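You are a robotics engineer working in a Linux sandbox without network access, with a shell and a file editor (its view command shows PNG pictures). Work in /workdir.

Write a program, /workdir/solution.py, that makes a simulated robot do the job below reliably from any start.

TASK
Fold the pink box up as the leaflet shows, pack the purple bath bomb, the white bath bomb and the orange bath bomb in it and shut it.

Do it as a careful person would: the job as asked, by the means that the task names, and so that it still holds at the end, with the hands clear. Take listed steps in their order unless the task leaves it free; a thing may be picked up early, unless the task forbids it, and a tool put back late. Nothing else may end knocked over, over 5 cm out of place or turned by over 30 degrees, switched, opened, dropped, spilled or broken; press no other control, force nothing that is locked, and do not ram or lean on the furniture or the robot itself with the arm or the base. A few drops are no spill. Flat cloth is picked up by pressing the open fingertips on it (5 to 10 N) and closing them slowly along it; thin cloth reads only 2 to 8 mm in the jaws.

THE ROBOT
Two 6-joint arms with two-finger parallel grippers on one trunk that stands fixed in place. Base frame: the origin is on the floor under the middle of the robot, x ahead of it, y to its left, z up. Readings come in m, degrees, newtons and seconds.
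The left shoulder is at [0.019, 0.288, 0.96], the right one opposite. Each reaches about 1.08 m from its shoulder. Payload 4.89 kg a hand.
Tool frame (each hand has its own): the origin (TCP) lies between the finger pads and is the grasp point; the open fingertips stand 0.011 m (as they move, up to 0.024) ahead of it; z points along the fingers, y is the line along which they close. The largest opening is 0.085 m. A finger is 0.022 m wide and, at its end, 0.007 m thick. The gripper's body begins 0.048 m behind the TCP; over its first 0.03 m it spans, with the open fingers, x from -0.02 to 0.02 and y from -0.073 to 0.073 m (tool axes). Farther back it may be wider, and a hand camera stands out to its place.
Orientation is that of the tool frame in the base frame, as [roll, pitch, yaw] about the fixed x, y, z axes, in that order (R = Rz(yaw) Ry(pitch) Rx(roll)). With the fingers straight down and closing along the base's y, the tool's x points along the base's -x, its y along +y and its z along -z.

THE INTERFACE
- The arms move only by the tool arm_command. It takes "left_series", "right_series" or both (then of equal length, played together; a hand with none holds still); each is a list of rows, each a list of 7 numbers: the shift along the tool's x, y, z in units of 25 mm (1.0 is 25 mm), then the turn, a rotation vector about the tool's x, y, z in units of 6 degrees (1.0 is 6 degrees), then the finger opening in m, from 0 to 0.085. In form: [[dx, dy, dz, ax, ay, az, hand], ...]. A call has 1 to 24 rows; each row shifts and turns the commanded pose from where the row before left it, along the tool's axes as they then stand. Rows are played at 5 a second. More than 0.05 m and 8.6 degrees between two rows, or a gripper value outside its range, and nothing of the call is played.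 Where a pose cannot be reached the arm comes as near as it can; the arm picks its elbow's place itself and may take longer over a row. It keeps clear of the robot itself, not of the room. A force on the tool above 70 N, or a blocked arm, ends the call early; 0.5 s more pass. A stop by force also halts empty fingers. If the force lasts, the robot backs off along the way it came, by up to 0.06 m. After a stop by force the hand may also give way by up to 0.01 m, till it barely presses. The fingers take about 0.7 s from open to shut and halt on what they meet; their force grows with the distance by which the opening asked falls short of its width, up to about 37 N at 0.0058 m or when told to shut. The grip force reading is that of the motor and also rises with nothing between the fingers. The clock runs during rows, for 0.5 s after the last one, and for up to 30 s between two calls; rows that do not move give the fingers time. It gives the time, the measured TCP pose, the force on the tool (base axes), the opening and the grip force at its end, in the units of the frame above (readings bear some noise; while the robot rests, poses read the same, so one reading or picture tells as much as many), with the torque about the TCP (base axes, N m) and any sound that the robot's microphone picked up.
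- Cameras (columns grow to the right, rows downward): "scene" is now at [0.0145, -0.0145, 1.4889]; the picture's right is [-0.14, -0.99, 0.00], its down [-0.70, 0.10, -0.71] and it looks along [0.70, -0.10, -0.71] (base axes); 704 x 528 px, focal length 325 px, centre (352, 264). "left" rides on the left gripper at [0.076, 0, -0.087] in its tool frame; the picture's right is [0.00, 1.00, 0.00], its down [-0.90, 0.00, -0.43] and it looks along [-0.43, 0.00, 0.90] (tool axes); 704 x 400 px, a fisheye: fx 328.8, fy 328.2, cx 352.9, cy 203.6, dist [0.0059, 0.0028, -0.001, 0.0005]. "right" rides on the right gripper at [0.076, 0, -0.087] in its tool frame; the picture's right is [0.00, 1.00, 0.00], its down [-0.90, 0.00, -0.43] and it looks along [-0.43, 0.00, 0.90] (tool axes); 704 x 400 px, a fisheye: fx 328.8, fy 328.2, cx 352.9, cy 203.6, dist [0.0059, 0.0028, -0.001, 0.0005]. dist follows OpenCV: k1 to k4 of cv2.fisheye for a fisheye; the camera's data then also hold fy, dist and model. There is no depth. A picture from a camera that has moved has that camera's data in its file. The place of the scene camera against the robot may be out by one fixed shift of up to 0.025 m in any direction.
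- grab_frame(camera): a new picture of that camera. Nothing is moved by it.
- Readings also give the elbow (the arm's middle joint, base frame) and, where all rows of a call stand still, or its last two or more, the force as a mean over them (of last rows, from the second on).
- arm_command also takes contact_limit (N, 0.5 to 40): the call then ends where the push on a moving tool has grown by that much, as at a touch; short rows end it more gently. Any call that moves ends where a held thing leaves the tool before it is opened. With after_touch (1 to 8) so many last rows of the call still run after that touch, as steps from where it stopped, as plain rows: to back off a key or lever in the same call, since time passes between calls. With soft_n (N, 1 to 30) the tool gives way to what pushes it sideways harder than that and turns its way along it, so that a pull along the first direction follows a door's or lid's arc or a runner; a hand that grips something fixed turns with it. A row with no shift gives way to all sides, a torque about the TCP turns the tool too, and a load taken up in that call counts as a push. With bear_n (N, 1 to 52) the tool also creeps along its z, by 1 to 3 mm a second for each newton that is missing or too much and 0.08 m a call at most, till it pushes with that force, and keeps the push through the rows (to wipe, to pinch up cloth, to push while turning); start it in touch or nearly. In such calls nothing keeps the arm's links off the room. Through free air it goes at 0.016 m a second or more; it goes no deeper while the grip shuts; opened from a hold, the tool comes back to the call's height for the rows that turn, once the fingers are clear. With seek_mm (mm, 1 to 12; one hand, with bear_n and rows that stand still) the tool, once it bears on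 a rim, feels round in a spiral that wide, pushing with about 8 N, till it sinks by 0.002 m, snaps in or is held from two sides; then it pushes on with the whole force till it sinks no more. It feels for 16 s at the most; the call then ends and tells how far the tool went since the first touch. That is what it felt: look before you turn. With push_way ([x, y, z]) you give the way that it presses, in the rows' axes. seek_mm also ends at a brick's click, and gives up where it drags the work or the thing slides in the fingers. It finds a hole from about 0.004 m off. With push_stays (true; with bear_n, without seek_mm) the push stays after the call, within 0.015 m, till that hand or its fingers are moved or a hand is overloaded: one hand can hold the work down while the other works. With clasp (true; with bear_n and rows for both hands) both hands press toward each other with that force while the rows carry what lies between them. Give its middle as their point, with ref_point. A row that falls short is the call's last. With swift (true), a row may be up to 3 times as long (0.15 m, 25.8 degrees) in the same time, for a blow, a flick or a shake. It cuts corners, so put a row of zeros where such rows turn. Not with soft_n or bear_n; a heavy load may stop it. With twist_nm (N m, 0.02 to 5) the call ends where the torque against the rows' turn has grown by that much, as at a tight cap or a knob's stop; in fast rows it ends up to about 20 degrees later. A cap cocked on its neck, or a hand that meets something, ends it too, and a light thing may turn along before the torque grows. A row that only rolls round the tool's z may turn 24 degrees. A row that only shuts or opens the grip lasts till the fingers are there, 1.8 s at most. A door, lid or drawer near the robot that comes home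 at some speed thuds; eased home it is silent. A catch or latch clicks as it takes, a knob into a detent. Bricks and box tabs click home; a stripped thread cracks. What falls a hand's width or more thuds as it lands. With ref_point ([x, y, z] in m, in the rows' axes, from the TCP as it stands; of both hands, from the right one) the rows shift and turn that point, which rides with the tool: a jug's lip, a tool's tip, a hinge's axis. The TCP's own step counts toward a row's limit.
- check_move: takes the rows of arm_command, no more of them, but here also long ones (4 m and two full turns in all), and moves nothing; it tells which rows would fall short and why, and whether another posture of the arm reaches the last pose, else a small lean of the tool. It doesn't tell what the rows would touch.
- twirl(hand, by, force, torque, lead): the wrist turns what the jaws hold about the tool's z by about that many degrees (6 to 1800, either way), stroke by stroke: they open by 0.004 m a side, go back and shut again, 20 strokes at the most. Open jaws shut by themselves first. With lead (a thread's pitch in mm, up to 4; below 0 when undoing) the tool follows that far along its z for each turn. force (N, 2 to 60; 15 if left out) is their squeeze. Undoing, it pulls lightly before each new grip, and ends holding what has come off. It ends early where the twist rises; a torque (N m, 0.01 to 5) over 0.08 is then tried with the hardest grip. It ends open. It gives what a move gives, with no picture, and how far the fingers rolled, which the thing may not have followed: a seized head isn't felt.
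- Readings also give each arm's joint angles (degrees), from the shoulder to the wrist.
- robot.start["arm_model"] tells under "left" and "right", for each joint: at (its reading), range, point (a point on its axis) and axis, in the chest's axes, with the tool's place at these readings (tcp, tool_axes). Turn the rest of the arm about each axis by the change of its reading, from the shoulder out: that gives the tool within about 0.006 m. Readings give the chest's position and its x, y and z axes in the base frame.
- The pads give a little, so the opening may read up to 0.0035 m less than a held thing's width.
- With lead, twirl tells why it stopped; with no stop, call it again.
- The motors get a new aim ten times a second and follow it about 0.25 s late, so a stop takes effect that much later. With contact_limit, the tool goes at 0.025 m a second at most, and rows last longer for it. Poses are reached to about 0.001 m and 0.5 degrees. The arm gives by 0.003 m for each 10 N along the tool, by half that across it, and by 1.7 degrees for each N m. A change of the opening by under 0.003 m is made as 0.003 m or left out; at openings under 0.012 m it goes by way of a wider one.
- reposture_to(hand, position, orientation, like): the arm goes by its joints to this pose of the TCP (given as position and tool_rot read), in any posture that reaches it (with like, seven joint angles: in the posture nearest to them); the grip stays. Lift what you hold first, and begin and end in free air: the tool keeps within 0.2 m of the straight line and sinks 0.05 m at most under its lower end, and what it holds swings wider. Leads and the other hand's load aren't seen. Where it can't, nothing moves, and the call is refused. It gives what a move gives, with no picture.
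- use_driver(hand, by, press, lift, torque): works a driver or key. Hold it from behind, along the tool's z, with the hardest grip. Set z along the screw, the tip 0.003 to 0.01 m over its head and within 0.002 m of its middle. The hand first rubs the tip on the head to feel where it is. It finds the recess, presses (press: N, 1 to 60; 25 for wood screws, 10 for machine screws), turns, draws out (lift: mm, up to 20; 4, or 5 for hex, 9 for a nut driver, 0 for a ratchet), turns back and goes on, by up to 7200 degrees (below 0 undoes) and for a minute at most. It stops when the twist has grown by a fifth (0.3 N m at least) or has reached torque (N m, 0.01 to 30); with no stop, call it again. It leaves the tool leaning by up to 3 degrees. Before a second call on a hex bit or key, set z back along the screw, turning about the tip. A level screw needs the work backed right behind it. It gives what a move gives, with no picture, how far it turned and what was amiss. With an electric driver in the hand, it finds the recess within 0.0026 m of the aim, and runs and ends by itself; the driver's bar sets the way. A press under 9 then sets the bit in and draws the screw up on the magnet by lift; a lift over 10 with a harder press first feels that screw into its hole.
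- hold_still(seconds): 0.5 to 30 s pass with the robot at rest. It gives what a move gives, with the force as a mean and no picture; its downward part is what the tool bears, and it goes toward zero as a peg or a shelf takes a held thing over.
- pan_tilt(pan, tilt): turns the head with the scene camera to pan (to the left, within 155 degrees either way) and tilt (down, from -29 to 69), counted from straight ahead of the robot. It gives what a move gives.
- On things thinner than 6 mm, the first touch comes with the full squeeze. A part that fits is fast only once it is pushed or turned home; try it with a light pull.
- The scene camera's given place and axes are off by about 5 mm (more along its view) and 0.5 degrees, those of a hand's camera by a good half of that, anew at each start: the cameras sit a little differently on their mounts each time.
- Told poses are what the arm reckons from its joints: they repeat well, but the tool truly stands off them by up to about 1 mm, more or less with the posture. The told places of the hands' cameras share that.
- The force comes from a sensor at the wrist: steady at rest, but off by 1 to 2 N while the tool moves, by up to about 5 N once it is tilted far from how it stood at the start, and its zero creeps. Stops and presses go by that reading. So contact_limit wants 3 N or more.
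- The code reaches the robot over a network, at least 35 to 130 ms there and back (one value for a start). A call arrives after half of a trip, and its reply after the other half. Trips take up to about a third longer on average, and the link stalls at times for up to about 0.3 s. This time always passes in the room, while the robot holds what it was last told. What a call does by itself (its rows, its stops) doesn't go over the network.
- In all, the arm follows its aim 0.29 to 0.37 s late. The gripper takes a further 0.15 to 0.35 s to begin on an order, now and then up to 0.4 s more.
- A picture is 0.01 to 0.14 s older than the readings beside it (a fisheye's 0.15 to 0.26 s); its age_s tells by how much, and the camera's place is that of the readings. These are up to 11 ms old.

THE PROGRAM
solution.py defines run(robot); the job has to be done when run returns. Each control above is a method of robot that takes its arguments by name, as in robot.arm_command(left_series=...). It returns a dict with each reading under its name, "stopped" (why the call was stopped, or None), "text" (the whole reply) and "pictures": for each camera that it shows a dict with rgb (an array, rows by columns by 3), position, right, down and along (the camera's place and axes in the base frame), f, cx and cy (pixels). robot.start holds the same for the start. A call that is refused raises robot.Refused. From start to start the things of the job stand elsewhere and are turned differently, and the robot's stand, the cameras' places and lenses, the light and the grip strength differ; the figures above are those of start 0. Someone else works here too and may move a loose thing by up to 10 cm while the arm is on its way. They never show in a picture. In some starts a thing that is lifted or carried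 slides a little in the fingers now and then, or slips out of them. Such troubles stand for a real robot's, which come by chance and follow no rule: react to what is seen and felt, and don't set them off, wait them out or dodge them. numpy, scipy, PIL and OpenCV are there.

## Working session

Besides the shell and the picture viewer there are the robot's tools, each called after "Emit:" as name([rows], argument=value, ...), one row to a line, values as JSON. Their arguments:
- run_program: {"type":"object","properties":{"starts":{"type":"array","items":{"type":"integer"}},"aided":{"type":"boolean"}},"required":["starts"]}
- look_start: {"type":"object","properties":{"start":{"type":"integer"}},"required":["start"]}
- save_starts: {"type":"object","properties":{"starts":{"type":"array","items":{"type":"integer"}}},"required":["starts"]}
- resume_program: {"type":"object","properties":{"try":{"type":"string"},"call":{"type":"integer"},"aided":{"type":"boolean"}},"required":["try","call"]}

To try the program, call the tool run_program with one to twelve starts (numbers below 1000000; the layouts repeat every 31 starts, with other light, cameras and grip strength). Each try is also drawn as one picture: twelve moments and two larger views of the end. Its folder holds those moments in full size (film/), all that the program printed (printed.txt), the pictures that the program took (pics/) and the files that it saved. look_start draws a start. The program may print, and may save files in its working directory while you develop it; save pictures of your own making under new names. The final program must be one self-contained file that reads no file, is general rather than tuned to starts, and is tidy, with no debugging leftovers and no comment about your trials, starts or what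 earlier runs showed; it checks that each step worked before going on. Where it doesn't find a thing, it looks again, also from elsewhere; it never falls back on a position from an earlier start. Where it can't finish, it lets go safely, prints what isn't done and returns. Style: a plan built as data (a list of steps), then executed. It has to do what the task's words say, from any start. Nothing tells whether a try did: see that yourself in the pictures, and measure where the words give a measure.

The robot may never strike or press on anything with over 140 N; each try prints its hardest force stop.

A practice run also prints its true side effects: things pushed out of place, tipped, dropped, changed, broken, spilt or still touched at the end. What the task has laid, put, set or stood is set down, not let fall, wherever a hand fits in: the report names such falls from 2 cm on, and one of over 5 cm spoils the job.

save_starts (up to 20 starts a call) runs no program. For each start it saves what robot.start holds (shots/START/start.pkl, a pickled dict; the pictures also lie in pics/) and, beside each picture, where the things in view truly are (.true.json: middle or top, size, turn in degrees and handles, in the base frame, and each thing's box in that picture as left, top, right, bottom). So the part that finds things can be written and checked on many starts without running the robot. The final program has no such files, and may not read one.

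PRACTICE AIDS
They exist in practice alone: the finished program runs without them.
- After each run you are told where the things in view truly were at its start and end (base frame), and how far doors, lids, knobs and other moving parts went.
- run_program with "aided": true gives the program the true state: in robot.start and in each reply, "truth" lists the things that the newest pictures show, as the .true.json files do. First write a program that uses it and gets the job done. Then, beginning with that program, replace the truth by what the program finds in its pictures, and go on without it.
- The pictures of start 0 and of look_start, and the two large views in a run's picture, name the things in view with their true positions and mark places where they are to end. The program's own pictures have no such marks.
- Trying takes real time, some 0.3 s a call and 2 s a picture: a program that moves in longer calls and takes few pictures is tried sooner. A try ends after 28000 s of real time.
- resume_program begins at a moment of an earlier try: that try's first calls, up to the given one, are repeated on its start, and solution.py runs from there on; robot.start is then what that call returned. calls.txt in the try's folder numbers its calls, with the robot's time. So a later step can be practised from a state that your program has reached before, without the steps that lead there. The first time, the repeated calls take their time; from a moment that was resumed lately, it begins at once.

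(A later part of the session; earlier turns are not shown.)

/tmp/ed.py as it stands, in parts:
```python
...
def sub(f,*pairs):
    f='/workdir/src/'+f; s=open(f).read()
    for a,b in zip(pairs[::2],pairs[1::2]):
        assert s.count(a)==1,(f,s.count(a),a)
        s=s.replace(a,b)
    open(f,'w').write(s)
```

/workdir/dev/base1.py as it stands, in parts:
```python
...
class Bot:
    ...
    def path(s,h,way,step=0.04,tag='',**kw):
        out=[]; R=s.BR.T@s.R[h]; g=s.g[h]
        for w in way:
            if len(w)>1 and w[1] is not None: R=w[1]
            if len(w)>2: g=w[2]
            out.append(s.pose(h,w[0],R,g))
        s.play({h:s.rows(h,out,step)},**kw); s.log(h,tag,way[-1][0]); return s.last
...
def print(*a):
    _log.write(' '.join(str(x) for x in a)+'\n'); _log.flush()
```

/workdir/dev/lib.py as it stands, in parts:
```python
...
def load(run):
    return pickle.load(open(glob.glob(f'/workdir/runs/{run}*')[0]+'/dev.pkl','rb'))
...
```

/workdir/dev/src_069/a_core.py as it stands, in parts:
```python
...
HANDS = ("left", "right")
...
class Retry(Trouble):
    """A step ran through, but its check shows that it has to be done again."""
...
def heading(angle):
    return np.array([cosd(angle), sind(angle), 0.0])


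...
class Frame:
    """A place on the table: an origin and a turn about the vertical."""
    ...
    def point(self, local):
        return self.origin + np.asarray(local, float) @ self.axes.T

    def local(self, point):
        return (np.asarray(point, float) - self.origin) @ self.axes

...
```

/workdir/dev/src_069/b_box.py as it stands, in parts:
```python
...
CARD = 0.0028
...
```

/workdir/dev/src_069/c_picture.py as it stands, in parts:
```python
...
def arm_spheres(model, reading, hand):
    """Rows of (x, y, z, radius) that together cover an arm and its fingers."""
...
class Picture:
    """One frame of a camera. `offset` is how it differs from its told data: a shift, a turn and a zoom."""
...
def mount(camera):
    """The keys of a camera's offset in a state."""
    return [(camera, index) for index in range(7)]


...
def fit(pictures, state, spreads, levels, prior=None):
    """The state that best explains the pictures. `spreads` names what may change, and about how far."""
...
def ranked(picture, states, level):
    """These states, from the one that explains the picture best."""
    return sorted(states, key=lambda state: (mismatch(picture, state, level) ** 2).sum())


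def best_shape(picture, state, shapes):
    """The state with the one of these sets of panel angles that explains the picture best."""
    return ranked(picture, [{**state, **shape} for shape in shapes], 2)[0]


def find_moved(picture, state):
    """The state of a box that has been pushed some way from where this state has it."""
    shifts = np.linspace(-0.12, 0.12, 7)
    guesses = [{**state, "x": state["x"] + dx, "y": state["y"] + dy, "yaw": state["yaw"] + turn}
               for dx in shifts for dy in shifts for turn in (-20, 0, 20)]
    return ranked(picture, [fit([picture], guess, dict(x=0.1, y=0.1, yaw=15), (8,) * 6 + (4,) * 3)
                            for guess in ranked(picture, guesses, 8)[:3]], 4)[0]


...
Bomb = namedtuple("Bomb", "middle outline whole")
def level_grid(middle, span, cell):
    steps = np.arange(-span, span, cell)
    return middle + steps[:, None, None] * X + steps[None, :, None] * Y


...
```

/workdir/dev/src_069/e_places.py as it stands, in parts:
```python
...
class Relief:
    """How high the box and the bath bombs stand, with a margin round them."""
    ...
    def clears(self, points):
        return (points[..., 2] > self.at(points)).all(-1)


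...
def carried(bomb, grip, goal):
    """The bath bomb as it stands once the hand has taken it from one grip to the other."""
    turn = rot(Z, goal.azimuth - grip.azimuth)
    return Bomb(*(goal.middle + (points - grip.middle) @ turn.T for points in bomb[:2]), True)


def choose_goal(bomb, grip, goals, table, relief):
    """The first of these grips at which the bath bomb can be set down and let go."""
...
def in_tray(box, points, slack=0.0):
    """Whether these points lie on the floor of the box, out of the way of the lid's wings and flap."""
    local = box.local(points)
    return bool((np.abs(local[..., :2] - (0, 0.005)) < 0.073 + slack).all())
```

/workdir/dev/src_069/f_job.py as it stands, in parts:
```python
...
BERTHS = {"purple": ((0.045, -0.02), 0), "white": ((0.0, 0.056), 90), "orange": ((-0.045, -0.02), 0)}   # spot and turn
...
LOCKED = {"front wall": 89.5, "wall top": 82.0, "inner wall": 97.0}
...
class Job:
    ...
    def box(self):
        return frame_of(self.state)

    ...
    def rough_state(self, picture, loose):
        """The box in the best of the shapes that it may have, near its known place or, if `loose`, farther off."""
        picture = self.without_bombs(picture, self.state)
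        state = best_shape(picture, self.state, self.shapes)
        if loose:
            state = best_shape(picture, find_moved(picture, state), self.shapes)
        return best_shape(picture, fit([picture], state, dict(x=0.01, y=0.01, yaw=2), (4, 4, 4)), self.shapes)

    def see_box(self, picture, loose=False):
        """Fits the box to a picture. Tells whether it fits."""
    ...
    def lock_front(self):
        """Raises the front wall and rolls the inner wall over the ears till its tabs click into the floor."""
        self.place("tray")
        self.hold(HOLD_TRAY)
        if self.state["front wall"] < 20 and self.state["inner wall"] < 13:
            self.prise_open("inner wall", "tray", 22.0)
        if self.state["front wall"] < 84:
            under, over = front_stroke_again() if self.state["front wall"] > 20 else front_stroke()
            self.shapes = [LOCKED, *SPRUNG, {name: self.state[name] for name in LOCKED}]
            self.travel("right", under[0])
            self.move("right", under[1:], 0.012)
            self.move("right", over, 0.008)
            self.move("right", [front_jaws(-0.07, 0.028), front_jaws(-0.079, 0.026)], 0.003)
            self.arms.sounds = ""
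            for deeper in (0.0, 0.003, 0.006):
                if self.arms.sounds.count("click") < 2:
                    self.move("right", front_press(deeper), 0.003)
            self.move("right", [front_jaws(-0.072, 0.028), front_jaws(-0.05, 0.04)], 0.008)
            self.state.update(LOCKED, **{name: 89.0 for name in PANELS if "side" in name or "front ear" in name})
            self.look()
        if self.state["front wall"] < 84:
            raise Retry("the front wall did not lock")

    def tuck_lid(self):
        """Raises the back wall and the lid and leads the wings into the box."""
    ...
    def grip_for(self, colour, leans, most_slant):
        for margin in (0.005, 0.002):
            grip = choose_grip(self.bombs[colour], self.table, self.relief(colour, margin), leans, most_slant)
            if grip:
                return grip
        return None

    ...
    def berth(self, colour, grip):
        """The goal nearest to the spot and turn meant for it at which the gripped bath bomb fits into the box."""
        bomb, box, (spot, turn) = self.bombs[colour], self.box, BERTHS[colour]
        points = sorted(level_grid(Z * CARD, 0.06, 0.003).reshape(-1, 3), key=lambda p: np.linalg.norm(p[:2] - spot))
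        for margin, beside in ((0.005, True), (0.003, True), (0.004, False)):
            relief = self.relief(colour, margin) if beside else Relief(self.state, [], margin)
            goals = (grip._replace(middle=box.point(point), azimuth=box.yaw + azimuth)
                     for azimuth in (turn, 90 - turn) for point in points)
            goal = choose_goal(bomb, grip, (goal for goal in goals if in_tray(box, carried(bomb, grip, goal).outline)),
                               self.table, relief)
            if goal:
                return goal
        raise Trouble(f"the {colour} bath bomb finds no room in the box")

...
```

View /workdir/v/m.png

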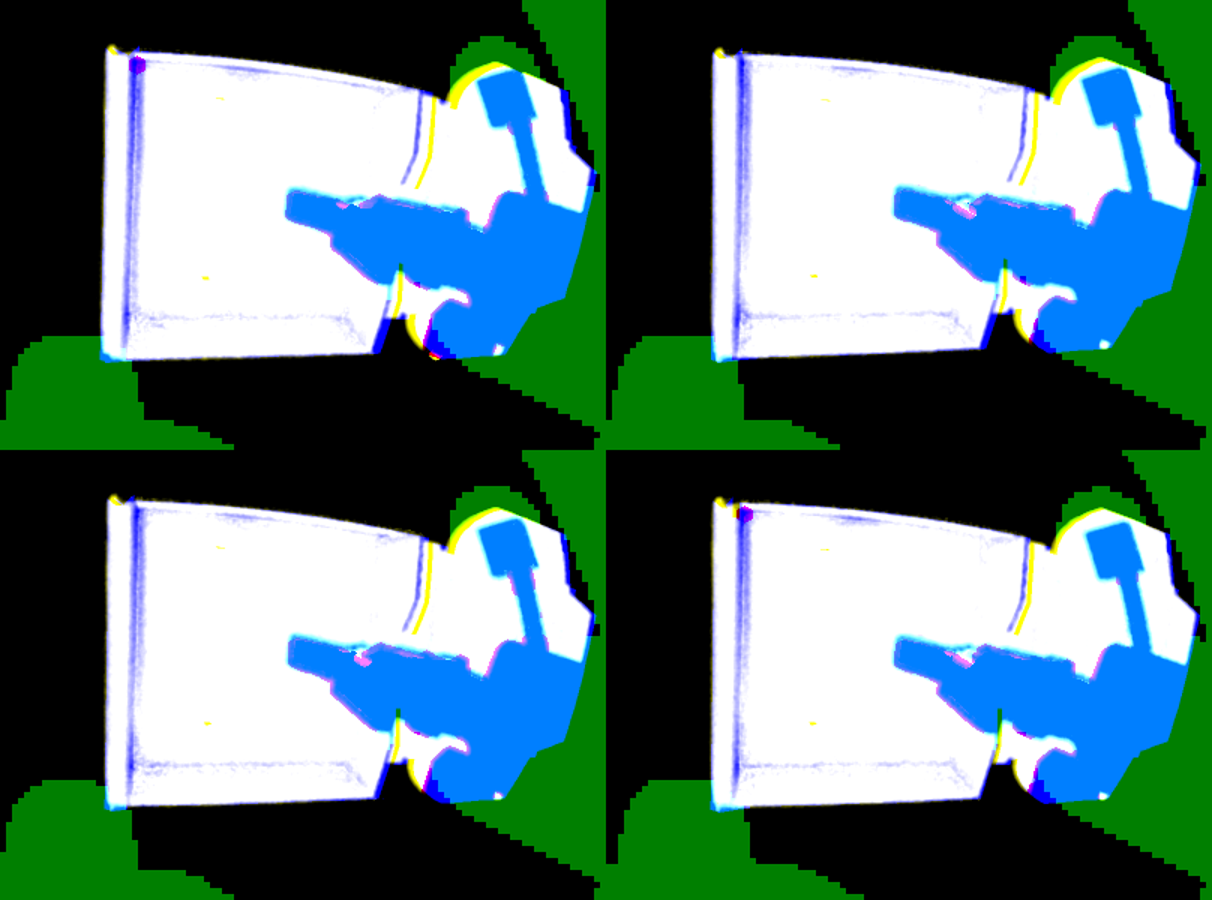

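```bash
cd /workdir && ls dev/*.py | tr '\n' ' '; nproc; ls runs/*/dev.pkl | awk -F/ '{print substr($2,1,3)}' | uniq -c | tail -15 | tr '\n' ' '
cat > dev/shapes_test.py <<'E'
import pickle,glob,sys,os
os.environ['OMP_NUM_THREADS']=os.environ['OPENBLAS_NUM_THREADS']='1'
src=sys.argv[1]
exec(''.join(open(f).read() for f in sorted(glob.glob(src+'/[a-y]_*.py'))))
cv2.setNumThreads(1)
from multiprocessing import Pool
import time
def one(path):
    D=pickle.load(open(path,'rb')); out=[]; rng=np.random.default_rng(len(path)+int(path.split('start')[1].split('/')[0]))
    for r in D['pics']:
        if not r.get('searches') or r['searches']==[{}] or not r['frame']: continue
        data=dict(r['data'],rgb=cv2.imdecode(r['png'],1))
        sph=np.vstack([arm_spheres(D['model'][h],r['last'],h) for h in HANDS])
        p=Picture(r['cam'],data,np.array([r['state'][k] for k in mount(r['cam'])]),sph)
        name=list(r['searches'][0])[-1] if len(r['searches'][0])==1 else ('front wall' if 'front wall' in r['searches'][0] else 'lid')
        if name not in r['angles']: continue
        for size in SIZES:
            job=Job.__new__(Job); job.state=dict(r['state']); job.shapes=r['searches']; job.held=None; job.carrying=None; job.packed=[]
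            job.bombs={c:Bomb(*b) for c,b in r['bombs'].items()}
            F=Frame(*r['frame']); a=-90 if name=='front wall' and size==SIZES[1] else rng.uniform(0,360)
            if size: o=F.point(heading(a)*size); job.state.update(x=o[0],y=o[1],yaw=F.yaw+rng.normal()*size*100)
            t=time.process_time(); ok=job.see_box(p) or job.see_box(p,True)
            out.append((path.split('/')[-2],r['call'],name,size,ok,job.state[name],r['angles'][name],np.linalg.norm((job.box.origin-F.origin)[:2])*1000,time.process_time()-t))
    return out
SIZES=(0,0.008,0.015)
paths=[p for pre in sys.argv[2:] for p in sorted(glob.glob(f'/workdir/runs/{pre}*/dev.pkl'))]
with Pool(os.cpu_count()) as P: R=sum(P.map(one,paths,1),[])
for size in SIZES:
    S=[r for r in R if r[3]==size]; bad=[r for r in S if r[4] and (abs(r[5]-r[6])>(6 if r[6]>27 else 12) or r[7]>3.5)]
    print(size,len(S),'unfit',sum(not r[4] for r in S),'bad',len(bad),'cpu',round(np.mean([r[8] for r in S]),2))
    for r in bad[:14]: print('   ',r[0],r[1],r[2],round(r[5]),round(r[6]),round(r[7],1))
E
time python3 dev/shapes_test.py dev/src_069 066
```

```text
dev/base0.py dev/base1.py dev/cam.py dev/ed.py dev/lib.py dev/loose.py dev/maps.py dev/mont.py dev/ob.py dev/os.py dev/os2.py dev/ov.py dev/pk.py dev/proof.py dev/reg.py dev/rep17.py dev/rep17b.py dev/rep17c.py dev/run_a.py dev/solution_069.py dev/steps1.py dev/steps2.py dev/steps3.py dev/wb.py dev/ws.py dev/ws2.py dev/ws3.py dev/x1.py dev/x_drop.py dev/x_leave.py dev/x_sprung.py 2
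      6 054       1 055       1 056       1 057       1 058      12 059       1 060       1 061      12 062       8 063       1 064       1 065      12 066       1 067       1 070 0 137 unfit 0 bad 1 cpu 0.51
    066_start112 286 lid 89 92 3.7
0.008 137 unfit 0 bad 6 cpu 0.51
    066_start102 276 lid 87 92 3.7
    066_start103 178 flap 107 100 1.8
    066_start104 269 lid 85 92 2.2
    066_start110 372 lid 86 92 2.6
    066_start111 163 near wing 37 47 0.7
    066_start112 286 lid 89 92 3.8
0.015 137 unfit 0 bad 36 cpu 0.61
    066_start101 51 near side 79 89 8.8
    066_start101 171 near wing 36 47 2.4
    066_start101 192 far wing 93 93 3.7
    066_start102 106 near front ear 8 91 1.7
    066_start102 154 near wing 27 47 2.1
    066_start102 181 flap 87 99 10.8
    066_start103 64 far side 94 87 6.0
    066_start103 80 near back ear 0 85 1.1
    066_start103 104 near front ear 0 91 0.1
    066_start103 132 front wall 77 90 9.0
    066_start103 178 flap 89 100 8.2
    066_start104 51 near side 84 90 5.0
    066_start104 64 far side 90 86 3.9
    066_start104 104 near front ear -15 90 1.2
real	1m59.728s
user	3m51.474s
sys	0m1.681s
```

```bash
cd /workdir && python3 - <<'E'
exec(open('/workdir/dev/ed.py').read())
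sub('f_job.py','''        state = best_shape(picture, self.state, self.shapes)
        if loose:
            state = best_shape(picture, find_moved(picture, state), self.shapes)
        return best_shape(picture, fit([picture], state, dict(x=0.01, y=0.01, yaw=2), (4, 4, 4)), self.shapes)
''','''        state = best_shape(picture, self.state, self.shapes)
        guesses = [find_moved(picture, state)] if loose else [state, self.state]
        return ranked(picture, [settle(picture, guess, self.shapes) for guess in guesses], 2)[0]
''')
sub('c_picture.py','''def find_moved(picture, state):''','''def settle(picture, state, shapes):
    """Fits the place of the box and picks its shape by turns, since an error in one can pass for the other."""
    for levels in ((8, 8, 8, 4), (4, 4, 4)):
        state = best_shape(picture, fit([picture], state, dict(x=0.01, y=0.01, yaw=2), levels), shapes)
    return state


def find_moved(picture, state):''')
E
time python3 dev/shapes_test.py src 066; python3 dev/rep17c.py | grep right
```

```text
0 137 unfit 0 bad 2 cpu 1.03
    066_start104 269 lid 86 92 2.4
    066_start112 286 lid 90 92 3.9
0.008 137 unfit 0 bad 2 cpu 1.03
    066_start112 189 flap 106 99 1.4
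    066_start112 286 lid 90 92 3.7
0.015 137 unfit 0 bad 1 cpu 1.03
    066_start112 286 lid 90 92 3.9
184_right True 0.0 {'x': 0.718, 'y': 0.171, 'z': 0.739, 'yaw': -43.66, 'front wall': 88.044, 'wall top': 82.0, 'inner wall': 97.0, 'near side': 88.73, 'near back ear': 88.16, 'near front ear': 89.0, 'far side': 88.761, 'far back ear': 87.416, 'far front ear': 89.0}
202_right True 0.0005496921723834653 {'x': 0.72, 'y': 0.173, 'z': 0.739, 'yaw': -43.347, 'front wall': 88.192, 'wall top': 82.0, 'inner wall': 97.0, 'near side': 88.623, 'near back ear': 88.532, 'near front ear': 89.0, 'far side': 88.799, 'far back ear': 86.808, 'far front ear': 89.0}
219_right True 0.0 {'x': 0.72, 'y': 0.173, 'z': 0.739, 'yaw': -43.051, 'front wall': 88.762, 'wall top': 82.0, 'inner wall': 97.0, 'near side': 88.638, 'near back ear': 88.786, 'near front ear': 89.045, 'far side': 89.005, 'far back ear': 86.383, 'far front ear': 89.0}
238_right True 0.0 {'x': 0.719, 'y': 0.171, 'z': 0.739, 'yaw': -42.584, 'front wall': 87.923, 'wall top': 82.0, 'inner wall': 97.0, 'near side': 88.629, 'near back ear': 89.096, 'near front ear': 89.045, 'far side': 88.94, 'far back ear': 85.909, 'far front ear': 89.0}
real	3m40.284s
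user	7m10.870s
sys	0m2.126s
```

```bash
cd /workdir && sed -i "s|dev.pkl'))\]|dev.pkl')) if os.path.getsize(p)]|" dev/shapes_test.py && time ODD=1 python3 dev/shapes_test.py src 05 06 && ODD=1 python3 dev/shapes_test.py dev/src_069 05 06 | grep unfit
```

```text
multiprocessing.pool.RemoteTraceback: 
"""
Traceback (most recent call last):
  File "/workdir/dev/shapes_test.py", line 9, in one
    D=pickle.load(open(path,'rb')); out=[]; rng=np.random.default_rng(len(path)+int(path.split('start')[1].split('/')[0]))
EOFError: Ran out of input
"""

The above exception was the direct cause of the following exception:

Traceback (most recent call last):
  File "/workdir/dev/shapes_test.py", line 27, in <module>
    with Pool(os.cpu_count()) as P: R=sum(P.map(one,paths,1),[])
                                          ~~~~~^^^^^^^^^^^^^
EOFError: Ran out of input

real	0m36.611s
user	1m10.244s
sys	0m2.075s
```

```bash
cd /workdir && ls -l runs/0[56]*/dev.pkl | awk '$5<300000{print $5,$9}'; python3 - <<'E'
s=open('/workdir/dev/shapes_test.py').read()
s=s.replace("    D=pickle.load(open(path,'rb')); out=[];","    try: D=pickle.load(open(path,'rb'))\n    except EOFError: print('unreadable',path); return []\n    out=[];")
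open('/workdir/dev/shapes_test.py','w').write(s)
E
time ODD=1 python3 dev/shapes_test.py src 05 06 && ODD=1 python3 dev/shapes_test.py dev/src_069 05 06 | grep unfit
```

```text
unreadable /workdir/runs/062_start62/dev.pkl
unreadable /workdir/runs/062_start69/dev.pkl
unreadable /workdir/runs/062_start81/dev.pkl
unreadable /workdir/runs/062_start53/dev.pkl
unreadable /workdir/runs/062_start54/dev.pkl
unreadable /workdir/runs/062_start55/dev.pkl
unreadable /workdir/runs/062_start56/dev.pkl
unreadable /workdir/runs/062_start57/dev.pkl
unreadable /workdir/runs/062_start58/dev.pkl
unreadable /workdir/runs/062_start59/dev.pkl
unreadable /workdir/runs/062_start60/dev.pkl
0 13 unfit 0 bad 0 cpu 0.73
[('far back ear', 67, 67), ('far front ear', 101, 102), ('front wall', 52, 52), ('front wall', 52, 54), ('front wall', 52, 54), ('front wall', 52, 54), ('front wall', 52, 54), ('front wall', 52, 54), ('front wall', 52, 55), ('front wall', 52, 55), ('front wall', 52, 55), ('front wall', 52, 55), ('inner wall', 0, 0)]
0.008 13 unfit 0 bad 10 cpu 0.73
    050_start2 151 front wall 63 52 7.5
    050_start2 164 front wall 63 52 6.5
    050_start2 177 front wall 63 52 7.0
    050_start2 190 front wall 62 52 6.4
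    050_start2 203 front wall 63 52 7.3
    050_start8 159 front wall 58 52 4.3
    050_start8 172 front wall 64 52 9.0
    050_start8 185 front wall 57 52 4.0
    050_start8 198 front wall 63 52 8.2
    050_start8 211 front wall 64 52 9.0
0.015 13 unfit 0 bad 7 cpu 0.74
    050_start2 151 front wall 63 52 7.8
    050_start2 164 front wall 69 52 11.5
    050_start2 190 front wall 63 52 7.5
    050_start2 203 front wall 69 52 11.4
    050_start8 159 front wall 58 52 4.3
    050_start8 198 front wall 49 52 3.9
    050_start8 211 front wall 68 52 12.2
0 13 unfit 0 bad 0 cpu 0.56
0.008 13 unfit 0 bad 10 cpu 0.47
0.015 13 unfit 0 bad 9 cpu 0.47
real	0m37.215s
user	1m11.194s
sys	0m2.163s
```

```bash
cd /workdir && python3 - <<'E'
exec(open('/workdir/dev/ed.py').read())
sub('f_job.py','''            raise Retry("the front wall did not lock")
''','''            raise Retry("the front wall did not lock")
        self.state.update(LOCKED)
''',
'''        points = sorted(level_grid(Z * CARD, 0.06, 0.003).reshape(-1, 3), key=lambda p: np.linalg.norm(p[:2] - spot))
        for margin, beside in ((0.005, True), (0.003, True), (0.004, False)):
            relief = self.relief(colour, margin) if beside else Relief(self.state, [], margin)
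            goals = (grip._replace(middle=box.point(point), azimuth=box.yaw + azimuth)
                     for azimuth in (turn, 90 - turn) for point in points)
            goal = choose_goal(bomb, grip, (goal for goal in goals if in_tray(box, carried(bomb, grip, goal).outline)),
                               self.table, relief)
            if goal:
''','''        choices = sorted((np.linalg.norm(point[:2] - spot) + 0.03 * (azimuth != turn), tuple(point), azimuth)
                         for point in level_grid(Z * CARD, 0.06, 0.003).reshape(-1, 3) for azimuth in (0, 90))
        goals = [grip._replace(middle=box.point(point), azimuth=box.yaw + azimuth) for _, point, azimuth in choices]
        outlines, taken = (carried(bomb, grip, goal).outline for goal in goals), self.relief(colour, 0.001)
        goals = [goal for goal, outline in zip(goals, outlines)
                 if in_tray(box, outline) and taken.clears(outline + Z * 0.002)]
        walls_alone = Relief(self.state, [], 0.004)   # as a last resort the fingers nudge the others aside
        for relief in (self.relief(colour, 0.005), self.relief(colour, 0.003), walls_alone):
            goal = choose_goal(bomb, grip, goals, self.table, relief)
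            if goal:
''',
'''        guesses = [find_moved(picture, state)] if loose else [state, self.state]
''','''        guesses = [find_moved(picture, state) if loose else state] + [self.state] * (state != self.state and not loose)
''')
E
cat > dev/berth_test.py <<'E'
__name__='x'; exec(open('/workdir/dev/rep17.py').read())
import time
old={}; exec(''.join(open(f).read() for f in sorted(glob.glob('/workdir/dev/src_069/[a-y]_*.py'))),old)
for path in sorted(glob.glob('/workdir/runs/066*/dev.pkl')):
    S=pickle.load(open(path,'rb'))['saves']; o=''
    for c,d in S.items():
        if d['index'] in (12,13,14):
            colour=list(BERTHS)[d['index']-12]
            job.state=d['state']; job.bombs={k:Bomb(*b) for k,b in d['bombs'].items()}; t=d['table']; job.table.__dict__.update(t,frame=Frame(*t['frame']))
            g=job.grip_for(colour,(0,),35)
            if not g: o+=' nogrip'; continue
            for f in (old['Job'].berth,Job.berth):
                t0=time.process_time()
                try: G=f(job,colour,g); o+=f" {np.round(job.box.local(G.middle)[:2]*1000).astype(int)}{G.azimuth-job.box.yaw:.0f}"
                except Exception as e: o+=' none'
            o+=f' {time.process_time()-t0:.1f}s |'
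    print(o)
E
python3 dev/berth_test.py
```

```text
 [ 39 -12]0 [ 39 -12]0 0.1s | [ 0 51]90 [ 0 51]90 0.1s | [-42 -18]0 [-42 -18]0 0.1s |
 [33 -9]0 [33 -9]0 0.1s | [ 0 54]90 [ 0 54]90 0.1s | nogrip nogrip
 [ 39 -15]0 [ 39 -15]0 0.1s | [ 0 54]90 [ 0 54]90 0.1s | nogrip
 [ 27 -12]0 [ 27 -12]0 0.1s | nogrip [-42 -18]0 [-42 -18]0 0.1s |
 [ 42 -12]0 [ 42 -12]0 0.1s | [-3 51]90 [-3 51]90 0.1s | nogrip
 [ 45 -12]0 [ 45 -12]0 0.1s | [ 0 54]90 [ 0 54]90 0.1s | [-42 -15]0 [-42 -15]0 0.1s |
 [ 36 -12]0 [ 36 -12]0 0.1s | [ 0 51]90 [ 0 51]90 0.1s | nogrip
 [ 45 -12]0 [ 45 -12]0 0.1s | [ 0 51]90 [ 0 51]90 0.1s | nogrip nogrip
 [ 39 -12]0 [ 39 -12]0 0.1s | [ 0 54]90 [ 0 54]90 0.1s | nogrip
 [ 42 -12]0 [ 42 -12]0 0.1s | [ 0 51]90 [ 0 51]90 0.1s | [-42 -18]0 [-42 -18]0 0.1s |
 [ 45 -12]0 [ 45 -12]0 0.1s | [ 0 54]90 [ 0 54]90 0.1s | [-42 -18]0 [-42 -18]0 0.1s |
 [ 39 -12]0 [ 39 -12]0 0.1s | nogrip nogrip
```

```bash
cd /workdir && python3 - <<'E'
exec(open('/workdir/dev/ed.py').read())
sub('f_job.py','''        guesses = [find_moved(picture, state) if loose else state] + [self.state] * (state != self.state and not loose)
''','''        guesses = [find_moved(picture, state)] if loose else [state, self.state]
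''')
E
./build final && awk 'length>120' solution.py | wc -l; python3 -m pyflakes solution.py 2>&1 | head; diff dev/solution_069.py solution.py; cat dev/proof.py; python3 dev/proof.py 069
```

```text
1792 lines 90893 bytes
0
python3.13: No module named pyflakes
559a560,566
> def settle(picture, state, shapes):
>     """Fits the place of the box and picks its shape by turns, since an error in one can pass for the other."""
>     for levels in ((8, 8, 8, 4), (4, 4, 4)):
>         state = best_shape(picture, fit([picture], state, dict(x=0.01, y=0.01, yaw=2), levels), shapes)
>     return state
> 
> 
1249,1251c1256,1257
<         if loose:
<             state = best_shape(picture, find_moved(picture, state), self.shapes)
<         return best_shape(picture, fit([picture], state, dict(x=0.01, y=0.01, yaw=2), (4, 4, 4)), self.shapes)
---
>         guesses = [find_moved(picture, state)] if loose else [state, self.state]
>         return ranked(picture, [settle(picture, guess, self.shapes) for guess in guesses], 2)[0]
1520a1527
>         self.state.update(LOCKED)
1674,1680c1681,1689
<         points = sorted(level_grid(Z * CARD, 0.06, 0.003).reshape(-1, 3), key=lambda p: np.linalg.norm(p[:2] - spot))
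<         for margin, beside in ((0.005, True), (0.003, True), (0.004, False)):
<             relief = self.relief(colour, margin) if beside else Relief(self.state, [], margin)
<             goals = (grip._replace(middle=box.point(point), azimuth=box.yaw + azimuth)
<                      for azimuth in (turn, 90 - turn) for point in points)
<             goal = choose_goal(bomb, grip, (goal for goal in goals if in_tray(box, carried(bomb, grip, goal).outline)),
<                                self.table, relief)
---
>         choices = sorted((np.linalg.norm(point[:2] - spot) + 0.03 * (azimuth != turn), tuple(point), azimuth)
>                          for point in level_grid(Z * CARD, 0.06, 0.003).reshape(-1, 3) for azimuth in (0, 90))
>         goals = [grip._replace(middle=box.point(point), azimuth=box.yaw + azimuth) for _, point, azimuth in choices]
>         outlines, taken = (carried(bomb, grip, goal).outline for goal in goals), self.relief(colour, 0.001)
>         goals = [goal for goal, outline in zip(goals, outlines)
>                  if in_tray(box, outline) and taken.clears(outline + Z * 0.002)]
>         walls_alone = Relief(self.state, [], 0.004)   # as a last resort the fingers nudge the others aside
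>         for relief in (self.relief(colour, 0.005), self.relief(colour, 0.003), walls_alone):
>             goal = choose_goal(bomb, grip, goals, self.table, relief)
import sys,glob,re,cv2,numpy as np
tiles=[]
for d in sorted(glob.glob(f'/workdir/runs/{sys.argv[1]}_*')):
    r=sorted(glob.glob(d+'/pics/*_right.png'),key=lambda f:int(f.split('/')[-1].split('_')[0]))[-1]
    l=sorted(glob.glob(d+'/pics/*_left.png'),key=lambda f:int(f.split('/')[-1].split('_')[0]))[-1]
    t=np.hstack([cv2.imread(f)[0:290,222:482] for f in (r,l)])
    cv2.putText(t,d.split('start')[-1],(4,20),0,0.7,(0,255,255),2); tiles.append(t)
while len(tiles)%3: tiles.append(0*tiles[0])
cv2.imwrite('/workdir/v/proof.png',np.vstack([np.hstack(tiles[i:i+3]) for i in range(0,len(tiles),3)]))
```

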